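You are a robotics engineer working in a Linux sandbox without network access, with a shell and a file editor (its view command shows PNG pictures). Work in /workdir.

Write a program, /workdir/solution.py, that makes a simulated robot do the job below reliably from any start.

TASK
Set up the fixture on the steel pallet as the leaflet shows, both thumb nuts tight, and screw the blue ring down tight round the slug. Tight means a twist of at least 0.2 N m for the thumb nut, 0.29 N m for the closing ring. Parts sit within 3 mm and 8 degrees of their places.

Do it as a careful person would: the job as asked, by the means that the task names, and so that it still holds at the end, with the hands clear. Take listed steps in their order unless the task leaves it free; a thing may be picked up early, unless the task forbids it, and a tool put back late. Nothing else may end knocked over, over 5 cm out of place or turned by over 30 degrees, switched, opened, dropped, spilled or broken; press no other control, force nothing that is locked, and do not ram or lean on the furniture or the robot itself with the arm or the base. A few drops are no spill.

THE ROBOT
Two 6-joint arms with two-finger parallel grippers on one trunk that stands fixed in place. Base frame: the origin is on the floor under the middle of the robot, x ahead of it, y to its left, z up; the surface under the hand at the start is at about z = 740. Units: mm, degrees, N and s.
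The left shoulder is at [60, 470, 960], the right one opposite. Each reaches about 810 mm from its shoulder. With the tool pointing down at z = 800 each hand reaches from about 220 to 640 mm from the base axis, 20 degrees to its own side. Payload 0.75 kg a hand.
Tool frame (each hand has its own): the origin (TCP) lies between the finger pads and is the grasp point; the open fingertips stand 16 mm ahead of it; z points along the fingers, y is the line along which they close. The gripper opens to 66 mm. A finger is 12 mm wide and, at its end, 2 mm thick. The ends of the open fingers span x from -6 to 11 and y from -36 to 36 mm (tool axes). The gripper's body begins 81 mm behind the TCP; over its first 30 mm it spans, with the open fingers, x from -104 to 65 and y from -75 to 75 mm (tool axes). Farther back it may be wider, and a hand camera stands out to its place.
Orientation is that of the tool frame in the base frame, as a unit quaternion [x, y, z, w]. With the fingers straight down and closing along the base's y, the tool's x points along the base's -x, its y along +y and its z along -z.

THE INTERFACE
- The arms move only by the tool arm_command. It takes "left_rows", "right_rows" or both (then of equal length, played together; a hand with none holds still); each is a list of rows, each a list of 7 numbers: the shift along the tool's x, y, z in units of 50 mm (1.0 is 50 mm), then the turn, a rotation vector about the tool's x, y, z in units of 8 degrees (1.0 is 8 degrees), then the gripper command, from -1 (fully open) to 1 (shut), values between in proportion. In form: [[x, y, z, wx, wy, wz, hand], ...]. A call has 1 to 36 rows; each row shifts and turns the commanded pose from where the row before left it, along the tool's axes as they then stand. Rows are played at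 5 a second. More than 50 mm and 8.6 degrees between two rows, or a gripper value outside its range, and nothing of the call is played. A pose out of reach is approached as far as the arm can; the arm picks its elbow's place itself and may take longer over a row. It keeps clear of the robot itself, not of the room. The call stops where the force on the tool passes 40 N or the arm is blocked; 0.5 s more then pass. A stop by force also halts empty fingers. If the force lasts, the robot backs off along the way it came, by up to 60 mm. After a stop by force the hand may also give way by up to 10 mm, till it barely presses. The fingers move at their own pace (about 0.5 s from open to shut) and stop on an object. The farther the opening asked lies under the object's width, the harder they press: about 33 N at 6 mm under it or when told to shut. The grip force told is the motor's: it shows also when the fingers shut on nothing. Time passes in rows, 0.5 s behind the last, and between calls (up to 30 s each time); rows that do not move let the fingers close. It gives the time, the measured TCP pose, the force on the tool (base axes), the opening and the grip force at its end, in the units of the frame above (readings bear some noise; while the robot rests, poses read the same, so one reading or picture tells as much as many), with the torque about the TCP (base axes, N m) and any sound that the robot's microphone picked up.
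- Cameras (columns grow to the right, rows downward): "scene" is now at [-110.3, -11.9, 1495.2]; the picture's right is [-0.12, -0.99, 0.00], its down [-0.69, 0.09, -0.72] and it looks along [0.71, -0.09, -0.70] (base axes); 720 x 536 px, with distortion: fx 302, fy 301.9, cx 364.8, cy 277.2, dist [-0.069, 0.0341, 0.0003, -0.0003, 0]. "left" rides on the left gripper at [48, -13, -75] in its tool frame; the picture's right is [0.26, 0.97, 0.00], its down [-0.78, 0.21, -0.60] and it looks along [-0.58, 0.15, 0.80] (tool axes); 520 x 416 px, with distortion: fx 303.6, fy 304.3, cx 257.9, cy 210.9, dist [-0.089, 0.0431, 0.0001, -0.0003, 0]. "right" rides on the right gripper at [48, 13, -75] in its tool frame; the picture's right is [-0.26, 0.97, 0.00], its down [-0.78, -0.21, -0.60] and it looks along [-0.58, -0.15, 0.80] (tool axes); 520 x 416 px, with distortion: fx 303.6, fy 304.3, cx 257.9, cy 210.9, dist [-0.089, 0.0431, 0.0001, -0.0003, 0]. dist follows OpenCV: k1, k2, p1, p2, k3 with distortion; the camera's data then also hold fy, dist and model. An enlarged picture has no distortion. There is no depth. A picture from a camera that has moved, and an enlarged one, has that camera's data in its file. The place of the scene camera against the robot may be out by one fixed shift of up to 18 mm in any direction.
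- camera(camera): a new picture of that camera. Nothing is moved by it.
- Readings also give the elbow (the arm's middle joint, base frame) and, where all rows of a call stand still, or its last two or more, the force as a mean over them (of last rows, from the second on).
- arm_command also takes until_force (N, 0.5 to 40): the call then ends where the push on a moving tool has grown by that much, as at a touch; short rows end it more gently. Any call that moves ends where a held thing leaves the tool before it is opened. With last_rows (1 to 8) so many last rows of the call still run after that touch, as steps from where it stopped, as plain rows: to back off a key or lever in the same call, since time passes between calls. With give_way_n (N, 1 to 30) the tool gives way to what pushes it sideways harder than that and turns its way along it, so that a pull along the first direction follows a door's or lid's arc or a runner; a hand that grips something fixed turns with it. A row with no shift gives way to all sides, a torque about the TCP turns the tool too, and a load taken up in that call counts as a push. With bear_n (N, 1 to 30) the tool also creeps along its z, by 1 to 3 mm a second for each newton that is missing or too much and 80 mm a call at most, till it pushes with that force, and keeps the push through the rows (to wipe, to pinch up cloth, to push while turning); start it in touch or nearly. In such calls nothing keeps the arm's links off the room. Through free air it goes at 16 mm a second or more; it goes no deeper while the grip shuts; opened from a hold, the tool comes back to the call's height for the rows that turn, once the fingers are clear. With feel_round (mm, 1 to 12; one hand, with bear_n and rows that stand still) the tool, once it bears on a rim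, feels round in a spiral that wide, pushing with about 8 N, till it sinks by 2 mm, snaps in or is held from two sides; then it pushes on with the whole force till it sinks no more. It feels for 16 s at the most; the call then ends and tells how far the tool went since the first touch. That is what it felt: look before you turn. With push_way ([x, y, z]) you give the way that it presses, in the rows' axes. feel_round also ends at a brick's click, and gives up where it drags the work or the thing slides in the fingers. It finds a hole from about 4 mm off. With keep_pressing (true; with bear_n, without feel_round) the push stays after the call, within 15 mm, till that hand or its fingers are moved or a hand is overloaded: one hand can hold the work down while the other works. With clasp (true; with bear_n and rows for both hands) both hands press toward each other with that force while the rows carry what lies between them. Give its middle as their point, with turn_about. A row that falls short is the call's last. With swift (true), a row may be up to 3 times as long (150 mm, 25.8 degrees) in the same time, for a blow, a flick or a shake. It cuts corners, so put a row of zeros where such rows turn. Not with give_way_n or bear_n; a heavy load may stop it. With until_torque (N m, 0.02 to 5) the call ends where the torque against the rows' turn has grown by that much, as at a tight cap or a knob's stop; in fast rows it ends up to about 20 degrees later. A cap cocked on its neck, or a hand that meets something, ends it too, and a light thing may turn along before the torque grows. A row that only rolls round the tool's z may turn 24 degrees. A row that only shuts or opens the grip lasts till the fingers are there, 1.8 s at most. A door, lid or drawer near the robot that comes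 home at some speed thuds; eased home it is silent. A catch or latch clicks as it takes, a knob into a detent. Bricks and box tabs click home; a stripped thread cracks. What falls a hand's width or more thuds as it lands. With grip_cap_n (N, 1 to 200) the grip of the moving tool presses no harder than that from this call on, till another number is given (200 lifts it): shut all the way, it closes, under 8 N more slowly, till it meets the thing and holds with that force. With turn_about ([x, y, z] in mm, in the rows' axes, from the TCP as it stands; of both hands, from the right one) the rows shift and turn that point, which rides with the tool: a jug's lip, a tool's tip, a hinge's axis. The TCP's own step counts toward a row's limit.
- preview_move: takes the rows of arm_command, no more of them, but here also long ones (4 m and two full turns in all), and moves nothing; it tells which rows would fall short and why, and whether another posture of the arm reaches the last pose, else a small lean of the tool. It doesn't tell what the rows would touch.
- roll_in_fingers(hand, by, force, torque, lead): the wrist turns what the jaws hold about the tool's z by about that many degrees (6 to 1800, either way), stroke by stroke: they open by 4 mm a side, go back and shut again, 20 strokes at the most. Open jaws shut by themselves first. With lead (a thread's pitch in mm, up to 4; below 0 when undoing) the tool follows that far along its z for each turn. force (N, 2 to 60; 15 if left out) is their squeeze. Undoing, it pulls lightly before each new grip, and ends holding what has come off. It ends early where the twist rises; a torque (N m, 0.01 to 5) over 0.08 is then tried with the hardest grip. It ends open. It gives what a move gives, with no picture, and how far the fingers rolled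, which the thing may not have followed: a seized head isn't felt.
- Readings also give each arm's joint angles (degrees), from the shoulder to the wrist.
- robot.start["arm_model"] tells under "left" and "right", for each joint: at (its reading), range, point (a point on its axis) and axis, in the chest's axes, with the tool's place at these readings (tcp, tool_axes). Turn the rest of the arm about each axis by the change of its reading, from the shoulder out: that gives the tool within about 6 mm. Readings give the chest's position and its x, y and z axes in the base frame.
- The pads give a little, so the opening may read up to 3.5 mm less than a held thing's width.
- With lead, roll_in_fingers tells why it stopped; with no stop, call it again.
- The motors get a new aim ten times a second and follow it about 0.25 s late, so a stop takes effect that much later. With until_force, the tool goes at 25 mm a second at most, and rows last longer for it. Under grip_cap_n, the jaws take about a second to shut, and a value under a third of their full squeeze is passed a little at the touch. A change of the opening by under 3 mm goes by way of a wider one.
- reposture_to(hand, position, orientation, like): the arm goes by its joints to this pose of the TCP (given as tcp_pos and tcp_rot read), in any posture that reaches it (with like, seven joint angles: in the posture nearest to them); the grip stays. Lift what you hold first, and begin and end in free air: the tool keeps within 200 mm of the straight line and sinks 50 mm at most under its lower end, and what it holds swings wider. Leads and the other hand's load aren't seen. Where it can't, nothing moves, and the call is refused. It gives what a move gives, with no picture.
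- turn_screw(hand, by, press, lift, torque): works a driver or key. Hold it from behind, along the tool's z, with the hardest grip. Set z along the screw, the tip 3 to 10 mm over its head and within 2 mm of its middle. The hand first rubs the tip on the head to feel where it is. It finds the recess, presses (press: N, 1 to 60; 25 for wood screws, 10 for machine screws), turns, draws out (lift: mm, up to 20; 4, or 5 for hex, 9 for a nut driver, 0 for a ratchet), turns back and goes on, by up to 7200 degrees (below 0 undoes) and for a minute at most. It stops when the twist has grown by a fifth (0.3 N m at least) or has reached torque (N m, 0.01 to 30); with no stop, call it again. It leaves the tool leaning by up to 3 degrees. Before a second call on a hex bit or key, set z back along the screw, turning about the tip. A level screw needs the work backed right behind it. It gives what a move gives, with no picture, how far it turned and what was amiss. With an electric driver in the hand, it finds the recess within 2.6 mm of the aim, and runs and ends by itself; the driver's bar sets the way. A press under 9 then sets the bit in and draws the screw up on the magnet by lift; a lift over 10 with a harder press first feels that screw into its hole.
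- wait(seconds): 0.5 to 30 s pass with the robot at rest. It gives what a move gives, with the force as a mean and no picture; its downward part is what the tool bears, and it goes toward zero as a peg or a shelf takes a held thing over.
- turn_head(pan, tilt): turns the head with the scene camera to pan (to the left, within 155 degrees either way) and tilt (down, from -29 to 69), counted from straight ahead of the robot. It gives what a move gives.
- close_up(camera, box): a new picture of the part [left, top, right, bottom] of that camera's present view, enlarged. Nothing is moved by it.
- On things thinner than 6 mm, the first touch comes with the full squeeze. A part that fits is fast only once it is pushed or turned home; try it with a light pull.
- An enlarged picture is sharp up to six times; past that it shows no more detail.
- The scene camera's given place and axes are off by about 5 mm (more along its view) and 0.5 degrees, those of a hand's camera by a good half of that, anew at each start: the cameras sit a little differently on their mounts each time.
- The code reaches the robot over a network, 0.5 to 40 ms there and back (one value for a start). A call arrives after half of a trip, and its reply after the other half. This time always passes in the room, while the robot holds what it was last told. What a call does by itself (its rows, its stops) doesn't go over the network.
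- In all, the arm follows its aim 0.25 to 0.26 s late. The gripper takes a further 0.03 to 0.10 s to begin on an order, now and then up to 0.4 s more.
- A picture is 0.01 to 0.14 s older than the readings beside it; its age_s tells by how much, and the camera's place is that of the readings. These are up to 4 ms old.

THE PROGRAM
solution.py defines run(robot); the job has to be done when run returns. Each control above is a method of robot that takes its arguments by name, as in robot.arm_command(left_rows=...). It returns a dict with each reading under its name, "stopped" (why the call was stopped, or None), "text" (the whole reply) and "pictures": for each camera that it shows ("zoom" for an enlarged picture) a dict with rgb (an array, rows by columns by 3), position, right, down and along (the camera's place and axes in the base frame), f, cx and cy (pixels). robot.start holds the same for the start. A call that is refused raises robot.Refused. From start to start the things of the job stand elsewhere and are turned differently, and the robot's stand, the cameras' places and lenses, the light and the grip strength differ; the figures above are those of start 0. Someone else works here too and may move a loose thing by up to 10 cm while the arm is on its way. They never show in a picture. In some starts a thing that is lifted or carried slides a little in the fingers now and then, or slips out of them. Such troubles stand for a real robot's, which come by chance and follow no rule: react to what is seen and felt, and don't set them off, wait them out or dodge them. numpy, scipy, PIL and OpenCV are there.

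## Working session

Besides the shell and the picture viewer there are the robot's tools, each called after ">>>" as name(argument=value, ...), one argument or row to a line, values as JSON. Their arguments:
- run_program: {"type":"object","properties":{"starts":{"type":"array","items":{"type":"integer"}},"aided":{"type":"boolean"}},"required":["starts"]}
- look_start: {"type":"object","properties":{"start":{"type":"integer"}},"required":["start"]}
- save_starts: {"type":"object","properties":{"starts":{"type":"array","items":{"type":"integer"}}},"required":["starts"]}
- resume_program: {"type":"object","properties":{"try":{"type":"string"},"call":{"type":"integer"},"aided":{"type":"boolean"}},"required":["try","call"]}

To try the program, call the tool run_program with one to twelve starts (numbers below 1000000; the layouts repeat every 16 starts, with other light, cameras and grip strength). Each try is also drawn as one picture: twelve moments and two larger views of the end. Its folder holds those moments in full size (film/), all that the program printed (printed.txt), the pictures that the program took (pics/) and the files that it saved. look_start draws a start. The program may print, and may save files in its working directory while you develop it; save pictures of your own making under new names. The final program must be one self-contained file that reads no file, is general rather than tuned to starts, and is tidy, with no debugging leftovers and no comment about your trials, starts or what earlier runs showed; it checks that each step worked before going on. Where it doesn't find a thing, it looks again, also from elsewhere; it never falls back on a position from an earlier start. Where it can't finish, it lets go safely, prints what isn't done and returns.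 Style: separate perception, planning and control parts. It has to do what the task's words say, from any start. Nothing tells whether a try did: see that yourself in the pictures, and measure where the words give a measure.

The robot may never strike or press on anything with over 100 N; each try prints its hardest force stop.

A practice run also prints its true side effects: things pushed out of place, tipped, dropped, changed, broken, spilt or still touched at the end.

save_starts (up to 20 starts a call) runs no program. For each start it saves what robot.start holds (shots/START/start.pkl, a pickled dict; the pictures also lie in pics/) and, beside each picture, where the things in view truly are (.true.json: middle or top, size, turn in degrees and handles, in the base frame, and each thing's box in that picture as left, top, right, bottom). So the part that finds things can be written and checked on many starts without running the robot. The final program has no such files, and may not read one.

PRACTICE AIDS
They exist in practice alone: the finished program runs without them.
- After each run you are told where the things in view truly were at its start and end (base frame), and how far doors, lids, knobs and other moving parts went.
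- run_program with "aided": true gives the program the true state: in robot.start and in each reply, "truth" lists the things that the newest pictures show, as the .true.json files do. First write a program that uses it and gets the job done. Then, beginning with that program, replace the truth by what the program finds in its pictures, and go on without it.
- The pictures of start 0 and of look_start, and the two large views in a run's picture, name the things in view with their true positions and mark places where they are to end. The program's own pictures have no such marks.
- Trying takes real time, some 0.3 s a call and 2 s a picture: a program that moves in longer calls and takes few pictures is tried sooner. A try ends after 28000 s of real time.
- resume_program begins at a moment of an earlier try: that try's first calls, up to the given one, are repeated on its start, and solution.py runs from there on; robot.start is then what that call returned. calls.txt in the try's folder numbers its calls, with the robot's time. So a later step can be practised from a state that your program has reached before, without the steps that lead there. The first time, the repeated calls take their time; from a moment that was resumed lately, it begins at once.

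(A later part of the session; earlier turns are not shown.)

```bash
cd /workdir/dev; cat t21.py | head -40; python3 t21.py 0 1 2 3 4 5 6 7 8 9 10 11 12 13 14 15 > /tmp/plan_before.txt 2>&1; tail -5 /tmp/plan_before.txt | cut -c1-250; wc /tmp/plan_before.txt
```

```text
from lib import *
class Fake:
    def __init__(s,st): s.start=st
def mk(s):
    st=pickle.load(open(f'/workdir/shots/{s}/start.pkl','rb'))
    job=Job(Fake(st)); w=job.world
    pose,bs=pickle.load(open(f'/tmp/world{s}.pkl','rb')); w.bodies=[Body(k,p) for k,p in bs]; w.pallet,w.board=w.bodies[:2]
    v=stitch(survey_views(s),1500); v.pose=pose
    for b in w.bodies:
        if b.kind in w.KIT: w.put(b,1.5)
    w.terrain=Terrain(Finder(v,w.board),w.bodies); job.groups=make_seats(w.pallet)
    return job
if __name__=='__main__':
  for s in map(int,sys.argv[1:]):
    job=mk(s); w=job.world; P=job.handler.planner; out=[]; t0=time.time()
    for seats in job.groups:
        for it in range(8):
            empty=[x for x in seats if not x.part]
            if not empty: break
            plan,part=min(((P.transfer(p,empty),p) for p in job.loose(seats[0].kind)),key=lambda e:e[0].cost)
            if plan.arm is None: out.append(f'{part.kind}:NONE{part.middle.round()}'); [setattr(x,'part',1) for x in empty]; break
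            ln=lambda p: angle_between((p@plan.grasp.pose)[:3,2],-Z)
            out.append(f'{part.kind}:{plan.arm.side[0]}{plan.cost:.1f}({ln(plan.start):.0f},{ln(plan.end):.0f})'+('>' if plan.seat is None else ''))
            part.pose=plan.end if plan.seat else settled(part,plan.end)
            if plan.end[2,2]<.999: out[-1]+=f't{angle_between(plan.end[:3,2],Z):.0f}'
            if plan.seat is not None:
                x=plan.seat; x.part=part; part.loose=False
                if x.twist:
                    a,g,ps=P.strokes(part); out.append(f'[{a.side[0]}{g.lean}/{len(ps)*5}]' if a else '[NOSTROKE]')
    print(s,f'{time.time()-t0:.0f}s',' '.join(out),flush=True)
11 7s pin:l0.0(0,0) pin:l0.3(5,5) riser:l0.6(0,0) chuck:l0.1(0,0) nut:l1.0(5,5) [l0/310] nut:r2.3(0,0)> nut:l0.1(0,0) [l0/305] jaw:l0.5(0,0) jaw:r2.7(0,0)> jaw:l0.4(0,0) slug:l0.1(0,0) ring:l1.5(27,27) [l0/310]
12 5s pin:r0.0(0,0) pin:r0.3(10,10) riser:l2.2(28,20) chuck:l3.5(35,35) nut:r0.1(0,0) [r0/305] nut:r0.5(5,5) [l0/310] jaw:r0.4(0,0) jaw:r0.8(0,0) slug:r0.1(0,0) ring:r0.5(15,15) [r0/305]
13 21s pin:l0.0(0,0) pin:l0.0(0,0) riser:l0.5(0,0) chuck:l0.1(0,0) nut:r1.2(20,20) [l0/305] nut:l19.7(24,15)>t90 nut:l4.0(48,42) [l0/305] jaw:r2.7(27,27) jaw:r2.8(0,0)> jaw:l0.5(0,0) slug:r1.2(20,20) ring:r1.5(3,27) [l0/305]
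14 23s pin:l0.0(0,0) pin:l0.1(0,0) riser:l0.4(0,0) chuck:l3.2(35,35) nut:r0.1(0,0) [l0/305] nut:r15.5(41,48)>t90 nut:l5.9(50,42) [l0/310] jaw:r2.4(20,20) jaw:r2.8(20,20) slug:l0.3(0,0) ring:r0.6(15,15) [l0/305]
15 6s pin:l0.2(5,5) pin:l0.8(20,20) riser:l1.3(0,0)> riser:l1.3(10,10) chuck:l0.4(10,10) nut:r0.1(0,0) [r0/310] nut:r2.1(27,27) [l0/305] jaw:r1.8(15,15) jaw:r2.0(15,15) slug:r0.9(15,15) ring:l2.8(35,35) [l-10/135]
  16  258 3360 /tmp/plan_before.txt
```

```bash
cd /workdir; ls; wc -l src/*.py
```

```text
dev
pics
runs
shots
solution.py
src
start0
tab.py
v
   266 src/a_geometry.py
   159 src/b_models.py
   309 src/c_vision.py
   388 src/d_survey.py
   327 src/e_world.py
    75 src/f_kinematics.py
   284 src/g_arm.py
   446 src/h_plan.py
   522 src/i_job.py
  2776 total
## Turner class (screwing) rewritten 15:10. hooks.py limits STEPS_PER_GROUP to 10 in dev builds.
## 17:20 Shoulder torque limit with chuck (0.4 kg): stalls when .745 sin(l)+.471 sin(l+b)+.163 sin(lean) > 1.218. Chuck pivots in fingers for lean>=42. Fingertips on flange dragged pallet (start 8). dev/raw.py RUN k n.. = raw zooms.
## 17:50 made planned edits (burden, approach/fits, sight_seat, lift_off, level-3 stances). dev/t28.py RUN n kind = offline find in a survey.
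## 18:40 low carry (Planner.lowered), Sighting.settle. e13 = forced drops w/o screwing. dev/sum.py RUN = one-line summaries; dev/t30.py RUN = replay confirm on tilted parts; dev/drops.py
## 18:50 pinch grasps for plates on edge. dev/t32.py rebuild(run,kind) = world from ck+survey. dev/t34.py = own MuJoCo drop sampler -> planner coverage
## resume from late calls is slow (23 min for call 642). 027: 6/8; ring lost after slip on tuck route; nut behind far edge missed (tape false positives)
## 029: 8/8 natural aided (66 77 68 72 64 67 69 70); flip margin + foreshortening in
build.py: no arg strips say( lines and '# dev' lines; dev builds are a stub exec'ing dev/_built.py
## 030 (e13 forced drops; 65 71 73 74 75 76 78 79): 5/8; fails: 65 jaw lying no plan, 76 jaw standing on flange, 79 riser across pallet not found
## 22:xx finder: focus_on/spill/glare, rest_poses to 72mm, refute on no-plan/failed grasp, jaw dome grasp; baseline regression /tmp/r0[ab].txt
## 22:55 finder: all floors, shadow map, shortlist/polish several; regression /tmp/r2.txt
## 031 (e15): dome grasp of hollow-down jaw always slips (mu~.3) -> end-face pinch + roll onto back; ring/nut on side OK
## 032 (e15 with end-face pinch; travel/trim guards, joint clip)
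```

```bash
cd /workdir; cat src/g_arm.py
```

```text
class Calibration:
    """A Kalman filter for where a tool truly is, given its joint readings.

    Its state holds joint offsets, the joints' sag under the arm's own weight, a shift of the
    arm's base and a twist of the tool.
    """

    SIGMA = np.r_[[0.7, 0.7, 1.0, 2.6, 2.6, 2.8], [0.3, 0.3, 0.5, 0.8, 0.8, 0.3], [10, 10, 4], spread(1.0, 0.5)]

    def __init__(self, chain):
        self.chain = chain
        self.state, self.covariance = np.zeros(21), np.diag(self.SIGMA ** 2)

    def doubted(self):
        """A copy that is nearly as unsure as at first."""
        other = Calibration(self.chain)
        other.state, other.covariance = self.state, self.covariance + 0.6 * other.covariance
        return other

    def leverage(self, q):
        """How hard a weight at the hand bends each joint, about 1 at the most."""
        return -self.chain.jacobian(q, back=90)[2] / np.radians([1, 550, 300, 110, 110, 1e6])

    def pose(self, q):
        bent = q + self.state[:6] + self.state[6:12] * self.leverage(q)
        return shift(self.state[12:15]) @ self.chain.forward(bent) @ screw(self.state[15:], 0 * Z)

    def bare(self, poses):
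        """Poses of the tool, less the errors at both ends of the chain."""
        return shift(-self.state[12:15]) @ poses @ inverse(screw(self.state[15:], 0 * Z))

    def solve(self, pose):
        """The joint readings at which the tool is truly at this pose."""
        pose = self.bare(pose)
        offsets = self.state[:6] + self.state[6:12] * self.leverage(self.chain.solve(pose) - self.state[:6])
        return np.clip(self.chain.solve(pose, offsets[2]) - offsets, -Chain.LIMITS, Chain.LIMITS)

    def sensitivity(self, q):
        joints = self.chain.jacobian(q)
        return np.hstack([joints, joints * self.leverage(q), np.eye(6)[:, :3], np.kron(np.eye(2), self.pose(q)[:3, :3])])

    def doubt(self, q):
        """The covariance of the tool's pose."""
        rows = self.sensitivity(q)
        return rows @ self.covariance @ rows.T + np.diag(spread(0.1, 0.03) ** 2)

    def learn(self, q, twist, covariance):
        """Takes in what a fit found, which began from doubt(q)."""
        before = self.doubt(q)
        gain = self.covariance @ self.sensitivity(q).T @ np.linalg.inv(before)
        self.state = self.state + gain @ twist
        self.covariance = self.covariance - gain @ (before - covariance) @ gain.T

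    def loosen(self, variances):
        """Lets the joint offsets wander, as they do with travel and load."""
        self.covariance[range(6), range(6)] += variances


class Friction:
    """A Kalman filter for each joint: how far its aim is off, and by what play it trails the aim."""

    SCATTER = np.array([0.09, 0.15, 0.22, 0.12, 0.16, 0.14])
    SOFTNESS = np.array([0.3, 1.0, 0.6, 0.5, 0.6, 0.4])

    def __init__(self):
        self.play = np.array([0.10, 1.10, 0.30, 0.14, 0.18, 0.14])
        self.covariance = np.zeros((6, 2, 2))
        self.covariance[:, 1, 1] = (0.25 * self.play) ** 2
        self.loosen(0.6)

    def loosen(self, degrees):
        self.covariance[:, 0, 0] += (degrees * self.SOFTNESS) ** 2

    def learn(self, way, misses):
        """Takes in by how much the joints that moved missed their goals; gives the errors of their aims."""
        rows = np.stack([np.abs(way), -way], 1)
        linked = np.einsum('jab,jb->ja', self.covariance, rows)
        gain = linked / ((rows * linked).sum(1) + self.SCATTER ** 2)[:, None]
        self.play = (self.play + gain[:, 1] * misses).clip(0.03, 1.8)
        self.covariance -= gain[:, :, None] * linked[:, None, :]
        self.covariance[:, 1, 1] += (0.03 * self.play * way) ** 2
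        return gain[:, 0] * misses


class Arm:
    """One soft arm. Its aims lead the joints by their play in a move, and rest on them afterwards."""

    FULL_OPENING, PAD_GIVE = 66.0, 1.5

    def __init__(self, link, side):
        self.link, self.side = link, side
        self.chain = Chain(link.reading['arm_model'][side], link.CHEST)
        self.calibration, self.friction = Calibration(self.chain), Friction()
        self.q = self.read_joints(link.reading)
        self.aim = self.q.copy()
        self.opening = self.FULL_OPENING
        self.load = self.hold = self.grip_width = None
        self.mount = inverse(self.chain.forward(self.q)) @ View(link.reading['pictures'][side]).pose

    # ---- state

    def read_joints(self, reading):
        """Joint angles from the coarse joint readings and the finer reading of the tool's pose."""
        q = self.chain.from_reading(reading[f'{self.side}_joint angles'])
        pose = frame(Rotation.from_quat(reading[f'{self.side}_tcp_rot']).as_matrix(), reading[f'{self.side}_tcp_pos'])
        weights = 1 / spread(0.12, 0.06)
        rows = np.vstack([self.chain.jacobian(q) * weights[:, None], np.eye(6) / 0.04])
        return q + np.linalg.lstsq(rows, np.r_[twist_to(self.chain.forward(q), pose) * weights, np.zeros(6)])[0]

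    def refresh(self):
        q = self.read_joints(self.link.reading)
        self.calibration.loosen(0.0006 * np.abs(q - self.q) + 0.003 * np.minimum(np.abs(q - self.q), 1.0))
        self.q = q
        self.carry_load()

    def carry_load(self):
        if self.load:
            self.load.pose = self.pose @ self.hold

    @property
    def pose(self):
        return self.calibration.pose(self.q)

    @property
    def width(self):
        return self.link.reading[f'{self.side}_gripper_width']

    @property
    def force(self):
        return np.array(self.link.reading[f'{self.side}_contact_force'])

    @property
    def twist(self):
        """The torque against a clockwise turn about the vertical."""
        return self.link.reading[f'{self.side}_torque'][2]

    def bodies(self, pose):
        """The fingers and the palm at a pose of the tool."""
        width = self.width + self.PAD_GIVE * bool(self.load)
        fingers = [Body('finger', pose @ shift(side * width / 2 * Y), FINGERS[side]) for side in (-1, 1)]
        return fingers + [Body('palm', pose)]

    # ---- motion

    def rows(self, aims):
        """Rows of arm_command that take the aim through these joint angles."""
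        poses = [self.chain.forward(aim) for aim in [self.aim] + aims]
        rows = []
        for start, end in zip(poses, poses[1:]):
            distance, angle = gap(start, end)
            rolls = distance < 1e-6 and norm(start[:3, 2] - end[:3, 2]) < 1e-8
            count = int(max(distance / 48, angle / (23.5 if rolls else 7.8))) + 1
            stops = [between(start, end, k / count) for k in range(count + 1)]
            for a, b in zip(stops, stops[1:]):
                twist = (twist_to(np.eye(4), inverse(a) @ b) / spread(50.0, 8.0)).round(7)
                rows.append([*map(float, twist), 1 - 2 * self.opening / self.FULL_OPENING])
        return rows

    def command(self, aims, **options):
        """Plays aims; gives why the arm stopped early, if it did."""
        rows, stopped = self.rows(aims), None
        while rows and not stopped:
            reply = self.link.call('arm_command', **{f'{self.side}_rows': rows[:36]}, **options)
            stopped = reply['stopped'] or ('a pose was out of reach' if 'out of reach' in reply['text'] else None)
            rows = rows[36:]
        self.aim = aims[-1]
        if stopped:
            self.forget_aim()
        return stopped

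    def forget_aim(self):
        self.aim = self.q.copy()
        self.friction.loosen(1.0)

    def lead(self, path):
        """The aims that take the joints through a path, and the way that each joint moves last."""
        way, turned, aims = np.zeros(6), self.q, []
        for q in path:
            moves = np.where(way * (q - turned) > 0, True, np.abs(q - turned) > np.where(way, 0.1, 0.03))
            way, turned = np.where(moves, np.sign(q - turned), way), np.where(moves, q, turned)
            aims.append(turned + way * self.friction.play)
        return aims, way, turned

    def follow(self, path, **options):
        """Takes the joints through a path in free air, a row for each point."""
        start = self.q
        aims, way, end = self.lead(path)
        stopped = self.command(aims + [aims[-1]] * (1 + (len(aims) > 1)) + [end], **options)
        if not stopped:
            self.friction.loosen(0.03 + 0.012 * np.abs(end - start).max())
            self.aim = self.aim + self.friction.learn(way, self.q - end) + 0.5 * (way == 0) * (self.q - end)
        return stopped

    def push(self, path, **options):
        """Like follow, but the arm may be held back on its way, and then keeps pushing."""
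        aims = self.lead(path)[0]
        return self.command(aims + aims[-1:], **options)

    def relax(self):
        self.command([self.q])

    def line(self, goal, step, start=None):
        """The joints' path for a straight move of the tool, gentle at both ends."""
        start = self.pose if start is None else start
        distance, angle = gap(start, goal)
        return [self.calibration.solve(between(start, goal, share)) for share in eased(max(distance / step, angle / 5))]

    def through(self, poses, step):
        """The joints' path through poses that lie close together, at an even pace."""
        joints = np.array([self.calibration.solve(pose) for pose in poses])
        gaps = np.array([gap(a, b) for a, b in zip(poses, poses[1:])]) / (step, 7)
        rows = np.cumsum(np.r_[0, np.c_[gaps, np.abs(np.diff(joints, axis=0)) / 7].max(1)])
        return list(np.array([np.interp(eased(rows[-1]) * rows[-1], rows, joint) for joint in joints.T]).T)

    def move(self, goal, step=25.0, **options):
        return self.follow(self.line(goal, step), **options)

    def dip(self, depth):
        """The joint angles after sinking by the shoulder alone, which leaves the other joints at rest."""
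        return self.q + np.eye(6)[1] * depth / -self.chain.jacobian(self.q)[2, 1]

    def trim(self, goal, point, tolerance, axes, tries):
        """Brings the tool to a pose by as few joints as will do; gives the miss as a share of the tolerance.

        The miss is judged at a point that rides with the tool, along the columns of axes.
        """
        for attempt in range(2 * tries + 1):
            pose = self.pose
            judge = np.eye(6)
            judge[:3, 3:] = np.cross(carry(pose, point) - pose[:3, 3], np.eye(3))
            judge[:3] = np.linalg.solve(axes, judge[:3])
            judge /= tolerance[:, None]
            miss, rows = judge @ twist_to(pose, goal), judge @ self.chain.jacobian(self.q)
            worst = max(norm(miss[:2]), *np.abs(miss[2:]))
            if worst < 1 + 0.6 * attempt / tries or attempt == 2 * tries or gap(pose, goal)[0] > 30:
                return worst
            options = []
            for chosen in np.array(list(itertools.product((0, 1), repeat=6))[1:]):
                used = rows * chosen
                change = np.linalg.solve(used.T @ used + 0.3 * np.eye(6), used.T @ miss)
                options.append((((miss - used @ change) ** 2).sum() + 0.6 * ((used * Friction.SCATTER) ** 2).sum(), change))
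            self.follow([self.q + min(options, key=lambda option: option[0])[1]])

    def set_opening(self, opening, **options):
        self.opening = float(np.clip(opening, 0, self.FULL_OPENING))
        self.command([self.aim], **options)


def eased(count):
    """Shares of a move of so many full steps, with shorter steps at both ends."""
    steps = np.ones(max(int(np.ceil(count)), 1))
    if count > 1.5:
        steps = np.r_[0.45, np.ones(int(np.ceil(count - 1.2))), 0.55, 0.2]
    return np.cumsum(steps) / steps.sum()


class Link:
    """The robot, with its latest reading and both arms."""

    CHEST = np.array([0.0, 0.0, 960.0])

    def __init__(self, robot):
        self.robot, self.reading = robot, robot.start
        self.arms = [Arm(self, side) for side in ('left', 'right')]

    def call(self, name, **arguments):
        try:
            self.reading = getattr(self.robot, name)(**arguments)
        except self.robot.Refused as refusal:
            raise Setback(f'the robot refused a call: {refusal}') from refusal
        for arm in self.arms:
            arm.refresh()
        return self.reading

    def close_up(self, camera, zoom=1.0, way=Z):
        """An enlarged picture round a direction given in the camera's axes."""
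        lens = self.robot.start['pictures'][camera]
        size = np.array(lens['rgb'].shape[1::-1])
        middle = np.array([lens['cx'], lens['cy']]) + lens['f'] * way[:2] / max(way[2], 1e-3)
        corner = (middle - size / zoom / 2).clip(0, size - size / zoom)
        box = [int(round(edge)) for edge in (*corner, *(corner + size / zoom))]
        return View(self.robot.close_up(camera=camera, box=box)['pictures']['zoom'])
```

```bash
cd /workdir; cat src/h_plan.py
```

```text
# =====================================================================================
# PLANNING
# =====================================================================================

TIP = 16.0
DOWNWARD = turn(Y, 180)
SAFE_TILTS = dict(pin=(), slug=(8,), nut=(10, 20), ring=(15, 30), chuck=(15, 30), riser=(15, 30), jaw=())


class Grasp:
    """A way to hold a part: the tool's pose in the part's frame, and the width between the pads.

    The fingers' middle line crosses the anchor, so deep behind their tips, and leans about the
    closing line. A pinch takes a lying part by its end faces, from the side of y that its sign tells.
    The part may be left tipped, to settle by itself into the stance named; tips are such poses.
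    """

    def __init__(self, kind, anchor, depth, yaw, lean, width, cost, pinch=0):
        middle = 0.5 if kind in ('nut', 'ring') else 2.0
        self.pose = (shift(anchor) @ turn(X, -90 * pinch) @ turn(Z, yaw) @ turn(Y, lean) @ DOWNWARD
                     @ shift(-middle, 0, depth - TIP))
        self.width, self.lean, self.depth = width, lean, depth
        self.cost = cost + abs(lean) / 60 + (min(abs(lean), 50) / 45) ** 2
        self.opening = min(width + 13, Arm.FULL_OPENING)
        if pinch and kind == 'jaw':
            self.stance, self.tilts = 'on its back', np.array([0, 45, -45, 85, -85, 95, -95])
            self.tips = np.array([shift(JAW_RADIUS * np.radians(tilt) * X) @ turn(Z, tilt) for tilt in self.tilts])
        else:
            safe = [tilt for tilt in SAFE_TILTS[kind] if abs(lean) - tilt > 20]
            self.stance, self.tilts = 'upright', np.array([42, 55] if pinch else [0] + safe)
            skin = SHAPES[kind].skin
            turns = [turn(X if pinch else np.sign(lean) * heading(yaw + 90), -tilt) for tilt in self.tilts]
            edges = [skin[carry(tip, skin)[:, 2].argmin()] for tip in turns]
            self.tips = np.array([shift(edge) @ tip @ shift(-edge) for tip, edge in zip(turns, edges)])


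def make_grasps(kind):
    """The grasps of a part; a nut, a ring or a jaw may have to be taken from its underside."""
    leans = [sign * lean for lean in (0, 5, 10, 15, 20, 27, 35, 42, 48) for sign in (1, -1)][1:]
    steep = [sign * lean for lean in (55, 62, 75, 90, 105, 120, 132, 138, 150, 165, 180) for sign in (1, -1)][:-1]
    table = dict(
        pin=(10.0, [0], leans + steep[:8], [((0, 0, 30), 7, 0), ((0, 0, 29), 3, 0.5), ((0, 0, 28), 0.5, 1.0)]),
        slug=(25.0, [0], leans + steep[:8], [((0, 0, 49), 7, 0), ((0, 0, 42), 7, 0.3), ((0, 0, 42), 3, 0.7)]),
        nut=(26.0, [0], leans + steep, [((0, 0, 11), 6.5, 0), ((0, 0, 11), 4, 0.4), ((0, 0, 13), 4, 0.6), ((0, 0, 11), 2, 0.9)]),
        ring=(58.0, [0], leans + steep, [((0, 0, 16), 7, 0), ((0, 0, 19), 5, 0.4)]),
        chuck=(46.0, range(0, 180, 15), leans + steep[:4], [((0, 0, 24), 7, 0)]),
        riser=(56.0, [0], leans + steep[:8], [((0, 0, 8), 5.5, 0), ((0, 0, 8), 3, 0.4)]),
        jaw=(36.0, [90, -90], leans + steep, [((0, 2.5, 34), 7, 0), ((0, 2.5, 30), 3, 0.4)]))
    width, yaws, leans, anchors = table[kind]
    grasps = [Grasp(kind, np.array(anchor) - (kind == 'jaw' and abs(lean) > 90) * (2 * anchor[2] - HEIGHT[kind]) * Z,
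                    depth, yaw, lean, width, cost) for anchor, depth, cost in anchors for yaw in yaws for lean in leans]
    return grasps + make_pinches(kind)


def make_pinches(kind):
    """The grasps for a plate that stands on edge, and for a jaw whose round back is in the way."""
    length = HEIGHT[kind]
    if kind == 'jaw':
        return [Grasp(kind, (0, 15, length / 2), 6, yaw, lean, length, 1.0, pinch=1)
                for yaw in (0, 180) for lean in (0, 20, -20, 35, -35, 42, -42, 48, -48, 65, -65, 85, -85)]
    return [Grasp(kind, (0, -21, length / 2), 7, 0, lean, length, 1.0, pinch=-1)
            for lean in (0, 20, -20, 35, -35) * (kind in PLATES)]


def make_symmetries(kind):
    """The motions that leave a part as it is."""
    step = 15 if kind in ROUND_KINDS else 360 if kind == 'jaw' else 180
    flips = [np.eye(4)] + [turn(X, 180, Z * HEIGHT[kind] / 2)] * (kind in ('pin', 'slug', 'riser'))
    return [flip @ turn(Z, yaw) for flip in flips for yaw in range(0, 360, step)]


GRASPS = {kind: make_grasps(kind) for kind in HEIGHT}
SLIDING_GRASPS = dict(
    riser=[Grasp('riser', (x, 0, 8), 4, 0, lean, 56.0, abs(x) / 60) for x in (-62, -45, 0, 45, 62) for lean in (0, 20, -20, 35, -35, 48, -48)],
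    chuck=[grasp for grasp in GRASPS['chuck'] if abs(grasp.lean) in (0, 20, 35, 48)])
SYMMETRIES = {kind: np.array(make_symmetries(kind)) for kind in HEIGHT}


@functools.lru_cache(64)
def hand_points(opening, outermost=False):
    """Points on the gripper and the margin that each should keep; the margins grow toward the wrist."""
    points = np.vstack([FINGERS[side].skin + side * opening / 2 * Y for side in (-1, 1)] + [SHAPES['palm'].skin])
    if outermost:
        points = points[ConvexHull(points).vertices]
    return points, 0.6 + 0.055 * (TIP - points[:, 2])


def resting(part, pose):
    """The pose at which a part so turned rests on the board, with its middle over that origin."""
    pose = pose @ shift(-part.shape.middle)
    return shift(Z * (BOARD_Z - part.at(pose).skin[:, 2].min())) @ pose


def settled(part, pose):
    """The pose that a part takes when it is left on the board."""
    skin, back, axis = part.at(pose).skin, pose[:3, 1], pose[:3, 2]
    if axis[2] > 0.5:
        return swing(axis, Z, skin[skin[:, 2].argmin()]) @ pose
    if part.kind == 'jaw' and axis[2] > -0.5 and back[2] < 0.4:
        way = JAW_RADIUS * np.arccos(-back[2]) * unit(back * (1, 1, 0))
        return shift(way) @ swing(back, -Z, pose[:3, 3]) @ pose
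    return pose


class Planner:
    """Chooses grasps, resting places and paths."""

    APPROACH, SQUEEZE = 42.0, 2.0
    LEVEL_HOLD = 36.0  # at a greater lean a plate sags between the fingers

    def __init__(self, world):
        self.world, self.shunned = world, []

    def strain(self, arm, poses, rise, kind=None):
        """How awkward it is for the arm to be at each pose and to lift such a part from it; infinite if it can't."""
        bare = arm.calibration.bare(poses)
        slack = np.minimum(arm.chain.slack(bare), arm.chain.slack(shift(Z * rise) @ bare))
        q = arm.chain.solve(bare)
        _, _, bend, twist, pitch, roll = np.moveaxis(q, -1, 0)
        lean = np.degrees(np.arccos(np.clip(-bare[..., 2, 2], -1, 1)))
        able = (slack > 2) & (lean < 53) & (bend < 150) & (pitch > 22) & (pitch < 118) & (abs(twist) < 80) & (abs(roll) < 163)
        cost = 1.5 * (1 - slack / 30).clip(0) ** 2 + (roll / 200) ** 2 + (twist / 70) ** 2 + (lean / 60) ** 2
        if kind in PLATES:
            burden = arm.chain.burden(q) * dict(chuck=1.0, riser=0.97)[kind]
            able, cost = able & (burden < 0.997), cost + 3 * ((burden - 0.952) / 0.041).clip(0) ** 2
        for other, pose in self.shunned:
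            if other is arm:
                apart = np.abs(poses - pose)[..., :3, :] / (0.25, 0.25, 0.25, 15)
                cost = cost + 1.5 * (apart.max((-2, -1)) < 1)
        return np.where(able, cost, np.inf)

    @staticmethod
    def reaches(arm, pose):
        """Whether the arm gets to a pose, however awkwardly."""
        return arm.chain.slack(arm.calibration.bare(pose)) > -3 and angle_between(pose[:3, 2], -Z) < 60

    def room(self, pose, opening, part):
        """How much room the open hand has to spare at a pose and on its way there."""
        room = np.inf
        for back, outermost in ((0, True), (0, False), (15, False), (self.APPROACH, False)):
            if room > -self.SQUEEZE:
                points, margins = hand_points(opening, outermost)
                room = min(room, self.world.clearance(carry(pose @ shift(-back * Z), points), margins, [part]))
        return room

    def crowding(self, pose, opening, part):
        """A cost for want of room; the hand gives up its margins only as a last resort."""
        room = self.room(pose, opening, part)
        return np.inf if room <= -self.SQUEEZE else 1.2 * max(0.0, 1 - room / 5) ** 2 + (room < 0) * (5 - 2 * room)

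    def easiest(self, part, tools, strains, opening):
        """The cost and the index of the easiest of some poses of the tool at a part."""
        best = (np.inf, None)
        for k in np.argsort(strains):
            if strains[k] >= best[0]:
                break
            cost = strains[k] + self.crowding(tools[k], opening, part)
            if cost < best[0]:
                best = (cost, k)
        return best

    def has_room(self, part, pose, room):
        """Whether a part at a pose would keep so far from all things but the board."""
        skin, skip = part.at(pose).skin, [part, self.world.board]
        return self.world.clearance(skin + 25 * Z, room, skip) >= 0 and all(
            body.distance(skin).min() >= room for body in self.world.bodies
            if body not in skip and norm(body.middle - skin.mean(0)) < body.shape.radius + part.shape.radius + room)

    def free_spots(self, part, count):
        """Upright poses of a part on the board with room round them, those nearest to the pallet first."""
        world, spots = self.world, []
        half = BOARD_SIZE / 2 - 30
        grid = [(x, y, 0) for x in np.arange(-half[0], half[0], 20) for y in np.arange(-half[1], half[1], 20)]
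        points = sorted(carry(world.board.pose, grid), key=lambda p: norm(p - world.pallet.pose[:3, 3]) + 0.4 * p[0])
        yaws = (0,) if part.kind in ROUND_KINDS else (0, 90, 45, 135)
        for point, yaw, room in ((p, yaw, room) for room in (24, 12) for p in points for yaw in yaws):
            if len(spots) < count and all(norm(point - spot[:3, 3]) > 55 for spot in spots):
                pose = frame(world.board.pose[:3, :3], point) @ turn(Z, yaw)
                overhang = (np.abs(carry(inverse(world.board.pose), part.at(pose).skin)[:, :2]) - BOARD_SIZE / 2).max()
                if overhang < -10 and self.has_room(part, pose, room):
                    spots.append(pose)
        return spots

    def transfer(self, part, seats):
        """The next move on the cheapest way of a part to one of the seats; it may end at a resting place."""
        search = Search(self, part, seats)
        best = search.solve()
        if best.cost > Search.RESTAGING + 0.5:
            spots = self.free_spots(part, 22)
            yaws = range(0, 360, 45) if part.kind == 'jaw' else (0,)
            best = search.solve('upright', [spot @ turn(Z, yaw) for spot in spots[:12] for yaw in yaws])
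            stances = [('upright', 0)] if part.kind in PLATES else [('on its back', -90)]
            stances += [('on its head', 180)] * bool(part.axis[2] < -0.3 and part.kind not in PLATES)
            stances += [('on its face', 90)] * bool(part.kind == 'jaw' and part.pose[2, 1] > 0.7)
            for role, tilt in stances:
                if best.cost > 3 * Search.RESTAGING:
                    poses = [resting(part, spot @ turn(Z, yaw) @ turn(X, tilt)) for spot in spots for yaw in range(0, 360, 30)]
                    best = search.solve(role, [pose for pose in poses if self.has_room(part, pose, 5)])
        if part.kind in PLATES and best.cost > 3.5 * Search.RESTAGING:
            slide = self.slide(part)
            return slide if slide.arm else best
        return best

    def slide(self, part):
        """A short slide that frees a plate which can't be lifted where it lies."""
        best, spins, board = Transfer(np.inf), SYMMETRIES[part.kind], [self.world.board]
        moves = [shift(length * heading(angle)) for length in (30, 55) for angle in range(0, 360, 30)]
        moves = [move for move in moves if self.has_room(part, move @ part.pose, 8)
                 and self.has_room(part, between(np.eye(4), move, 0.4) @ part.pose, 0)
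                 and overlap(part.at(move @ part.pose), board) < overlap(part, board) + 12 * (abs(part.axis[2]) < 0.99) + 2]
        for arm, grasp, start in itertools.product(self.world.link.arms, SLIDING_GRASPS[part.kind], part.pose @ spins):
            tool = start @ grasp.pose
            cost = grasp.cost + self.strain(arm, tool, 15)
            if moves and cost < best.cost:
                cost += self.crowding(tool, grasp.opening, part)
            if moves and cost < best.cost:
                tools = np.array(moves) @ tool
                strains = np.minimum(self.strain(arm, tools, 15, part.kind), self.strain(arm, tools, 15) + 5)
                extra, k = self.easiest(part, tools, strains, grasp.opening)
                if cost + extra < best.cost:
                    best = Transfer(cost + extra, arm, grasp, start, moves[k] @ start, slides=True)
        return best

    def refuge(self, arm):
        """A pose on the board at which the arm can leave its load: upright, or else as it is."""
        part = arm.load
        spots = self.free_spots(part, 8)
        yaws = range(0, 360, 180 if part.kind in PLATES else 30)
        for stance in (np.eye(4), swing(part.pose[2, :3], Z)) * bool(spots):
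            poses = np.array([resting(part, spot @ turn(Z, yaw) @ stance) for spot in spots for yaw in yaws])
            tools = poses @ inverse(arm.hold)
            k = self.easiest(part, tools, self.strain(arm, tools, 20, part.kind), round(arm.grip_width + 9))[1]
            if k is not None:
                return poses[k]

    def strokes(self, part):
        """The arm, the grasp and the poses of an upright part through which one stroke turns it farthest."""
        poses = np.array([part.pose @ turn(Z, yaw) for yaw in range(0, 360, 5)])
        best = (0, None, None, None)
        for grasp, arm in itertools.product(GRASPS[part.kind], self.world.link.arms):
            if abs(grasp.lean) <= 20 and grasp.depth > 6:
                tools = poses @ grasp.pose
                rolls = arm.chain.solve(arm.calibration.bare(tools))[:, 5]
                able = np.isfinite(self.strain(arm, tools, 12)) & (np.abs(rolls) < 153)
                order = np.array([k for k in np.argsort(rolls) if able[k]], int)
                run = max(np.split(order, np.flatnonzero(np.diff(rolls[order]) > 9) + 1), key=len)
                merit = len(run) / (1 + abs(grasp.lean) / 15)
                if merit > best[0] and all(self.room(tool, grasp.width + 9, part) > 0 for tool in tools[run[::4]]):
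                    best = (merit, arm, grasp, poses[run])
        return best[1:]

    def route(self, arm, goal):
        """A path of the joints to a pose, no higher than it needs to be; None if there is none."""
        points, margins = hand_points(round(max(arm.opening, arm.width)))
        if arm.load:
            skin = carry(arm.hold, arm.load.shape.skin)
            points, margins = np.vstack([points, skin]), np.r_[margins, np.full(len(skin), 6.0 * (arm.load.kind in PLATES))]

        def is_free(pose):
            return self.world.clearance(carry(pose, points), margins + 12, [arm.load]) >= 0

        ends = [arm.pose, goal]
        lows = [carry(end, points)[:, 2].min() for end in ends]
        for tuck, level in itertools.product((0, 70), min(lows) + np.arange(0, 260, 15)):
            tops = []
            for end, low in zip(ends, lows):
                inward = unit((arm.chain.shoulder - end[:3, 3]) * (1, 1, 0))
                tops.append(shift(Z * max(0.0, level - low) + tuck * inward * (level - low > 60)) @ end)
            distance, angle = gap(*tops)
            joints = np.linspace(*map(arm.calibration.solve, tops), int(max(distance / 14, angle / 3.5)) + 2)
            crossing = [arm.calibration.pose(q) for q in joints]
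            if distance < 8 and angle < 4 or all(map(is_free, crossing)):
                if arm.load and not tuck:
                    crossing = self.lowered(arm, crossing, ends, is_free)
                up = arm.line(crossing[0], 30) if gap(ends[0], crossing[0])[0] > 1 else []
                down = arm.line(goal, 25, crossing[-1]) if gap(goal, crossing[-1])[0] > 1 else []
                return up + arm.through(crossing, 26 if arm.load else 38) + down

    @staticmethod
    def lowered(arm, crossing, ends, is_free):
        """A level crossing, lowered wherever there is room, so that a load has little way to fall."""
        spare = np.zeros(len(crossing))
        for k, pose in enumerate(crossing):
            for drop in range(6, int(pose[2, 3] - min(end[2, 3] for end in ends)), 6):
                lower = shift(-drop * Z) @ pose
                if arm.chain.slack(arm.calibration.bare(lower)) < 2 or not is_free(lower):
                    break
                spare[k] = drop
        for k, end in zip((0, -1), ends):
            spare[k] = min(spare[k], max(0.0, crossing[k][2, 3] - end[2, 3]))
        along = np.cumsum([0.0] + [gap(a, b)[0] for a, b in zip(crossing, crossing[1:])])
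        drops = (spare + 2.0 * (np.abs(along - along[:, None]) - 16).clip(0)).min(1)
        return [shift(-drop * Z) @ pose for drop, pose in zip(drops, crossing)]


class Transfer:
    """A plan to move a part once: to a seat, or to a resting place if that is None."""

    def __init__(self, cost, arm=None, grasp=None, start=None, end=None, seat=None, slides=False):
        self.cost, self.arm, self.grasp, self.start, self.end = cost, arm, grasp, start, end
        self.seat, self.slides = seat, slides


class Search:
    """Finds the cheapest chain of up to four moves that brings a part to a seat.

    Two tables tell, for each stop and each hold, what it costs to pick the part up there and to
    place it there. They begin as lower bounds, and are made exact where the cheapest chain runs.
    """

    PICK, PLACE = 0, 1
    RESTAGING = 2.2

    def __init__(self, planner, part, seats):
        self.planner, self.part, self.seats = planner, part, seats
        self.holds = list(itertools.product(planner.world.link.arms, GRASPS[part.kind]))
        self.stops, self.chosen = [], {}
        self.costs = np.zeros((2, 0, len(self.holds)))
        self.add('start', [part.pose])
        self.add('seat', [seat.pose for seat in seats])

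    def options(self, action, role, poses, hold):
        """For each of the poses, those that come to the same, and what they cost if nothing is near."""
        (arm, grasp), same, extra = hold, SYMMETRIES[self.part.kind], 0.0
        if action == self.PLACE:
            same = same[same[:, 2, 2] > 0]
            if role == grasp.stance:
                same, extra = (same[:, None] @ grasp.tips).reshape(-1, 4, 4), np.tile(np.abs(grasp.tilts) / 25, len(same))
        options = np.array(poses)[:, None] @ same
        tools = options @ grasp.pose
        points, margins = hand_points(grasp.opening, True)
        lowest = (tools[..., 2, :3] @ points.T - margins).min(-1) + tools[..., 2, 3]
        able = lowest > (BENCH_Z if role == 'start' else BOARD_Z)
        if role == 'seat' and self.part.kind in PLATES:
            able &= abs(grasp.lean) < Planner.LEVEL_HOLD
        strains = self.planner.strain(arm, tools, self.seats[0].hover if role == 'seat' else 18, self.part.kind)
        return options, np.where(able, strains + extra, np.inf)

    def add(self, role, poses):
        costs = np.full((2, len(poses), len(self.holds)), np.inf)
        for action in dict(start=[self.PICK], seat=[self.PLACE]).get(role, [self.PICK, self.PLACE]):
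            for k, hold in enumerate(self.holds):
                costs[action, :, k] = self.options(action, role, poses, hold)[1].min(1)
        self.stops += [(role, pose) for pose in poses]
        self.costs = np.concatenate([self.costs, costs], 1)

    def make_exact(self, action, stop, k):
        (role, pose), grasp = self.stops[stop], self.holds[k][1]
        (options,), (strains,) = self.options(action, role, [pose], self.holds[k])
        opening = grasp.opening if action == self.PICK else grasp.width + 7
        self.costs[action, stop, k], best = self.planner.easiest(self.part, options @ grasp.pose, strains, opening)
        self.chosen[action, stop, k] = None if best is None else options[best]

    def cheapest_chain(self):
        """The cost of the cheapest chain by the tables, and the entries that it runs through."""
        done = np.array([role == 'seat' for role, _ in self.stops])
        grasps = np.array([grasp.cost for _, grasp in self.holds])
        to_go, layers = np.where(done, 0, np.inf), []
        for _ in range(4):
            placing = self.costs[self.PLACE] + to_go[:, None]
            moving = self.costs[self.PICK] + grasps + placing.min(0)
            to_go = np.where(done, 0, moving.min(1) + self.RESTAGING)
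            layers.append((moving.argmin(1), placing.argmin(0)))
        entries, stop = [], 0
        for holds, ends in reversed(layers):
            if not done[stop]:
                entries += [(self.PICK, stop, holds[stop]), (self.PLACE, ends[holds[stop]], holds[stop])]
                stop = ends[holds[stop]]
        return to_go[0] - self.RESTAGING, entries

    def solve(self, role=None, poses=()):
        """The first move of the cheapest chain, after more stops have been added."""
        if poses:
            self.add(role, poses)
        while True:
            cost, entries = self.cheapest_chain()
            if not np.isfinite(cost):
                return Transfer(np.inf)
            rough = [entry for entry in entries if entry not in self.chosen]
            if not rough:
                _, stop, k = entries[1]
                seat = self.seats[stop - 1] if self.stops[stop][0] == 'seat' else None
                return Transfer(cost, *self.holds[k], self.chosen[entries[0]], self.chosen[entries[1]], seat)
            self.make_exact(*rough[0])


class Seat:
    """Where a part belongs on the pallet, and the heights over the pallet's foot on its way there.

    The part's foot is clear of everything at top, meets its guide at entry, and slides freely down to
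    rest. From there a threaded part is screwed down till it takes a twist, in N m.
    """

    def __init__(self, name, kind, pallet, place, entry, top=None, rest=None, twist=None):
        z = place[2, 3]
        self.name, self.kind, self.pallet, self.place, self.twist = name, kind, pallet, place, twist
        self.entry, self.hover, self.rest = entry - z, (top or entry) + 13 - z, (rest or z) - z
        self.part = self.borne = None

    @property
    def pose(self):
        return self.pallet.pose @ self.place

    @property
    def finished(self):
        return self.part is not None and (self.twist is None or self.borne is not None)

    @property
    def fault(self):
        if not self.finished:
            return f'{self.name} is not tight' if self.part else f'{self.name} is not in place'
        if self.twist and self.borne < self.twist:
            return f'{self.name} may not be tight, as the fingers slip on it at {self.borne:.2f} N m'

    def height(self, part):
        """How far a part is above the seat."""
        return (part.middle - carry(self.pose, part.shape.middle))[2]

    def guides(self, part):
        """Whether a part is in this seat's guide, at whatever height."""
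        aside = (part.middle - carry(self.pose, part.shape.middle))[:2]
        return part.kind == self.kind and norm(aside) < 4 and self.height(part) < self.entry + 3

    def holds(self, part):
        """Whether a part has gone in as far as it slides."""
        upright = np.max((part.pose @ SYMMETRIES[self.kind])[:, 2, 2]) > np.cos(np.radians(6))
        return self.guides(part) and upright and self.height(part) < self.rest + 3.2


def make_seats(pallet):
    """The seats in the leaflet's order, in groups within which the order is free."""
    chuck = PALLET_TOP + RISER_TOP
    flange, boss = chuck + FLANGE_TOP, chuck + BOSS_TOP
    floor = boss - BORE_DEPTH
    slug_top = floor + HEIGHT['slug']
    return [
        [Seat('a dowel pin', 'pin', pallet, shift(x, 0, PALLET_TOP - PIN_DEPTH), PALLET_TOP) for x in (-PIN_X, PIN_X)],
        [Seat('the riser', 'riser', pallet, shift(PALLET_TOP * Z), STUD_TOP)],
        [Seat('the chuck body', 'chuck', pallet, shift(chuck * Z), STUD_TOP)],
        [Seat('a thumb nut', 'nut', pallet, shift(x, 0, flange), STUD_TOP, rest=flange + 8.0, twist=0.2)
         for x in (-STUD_X, STUD_X)],
        [Seat('a soft jaw', 'jaw', pallet, shift(floor * Z) @ turn(Z, yaw), boss) for yaw in (0, 180)],
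        [Seat('the slug', 'slug', pallet, shift(floor * Z), floor + HEIGHT['jaw'])],
        [Seat('the ring', 'ring', pallet, shift(RING_Z * Z), slug_top - 26, top=slug_top, rest=RING_Z + 6, twist=0.29)]]
```

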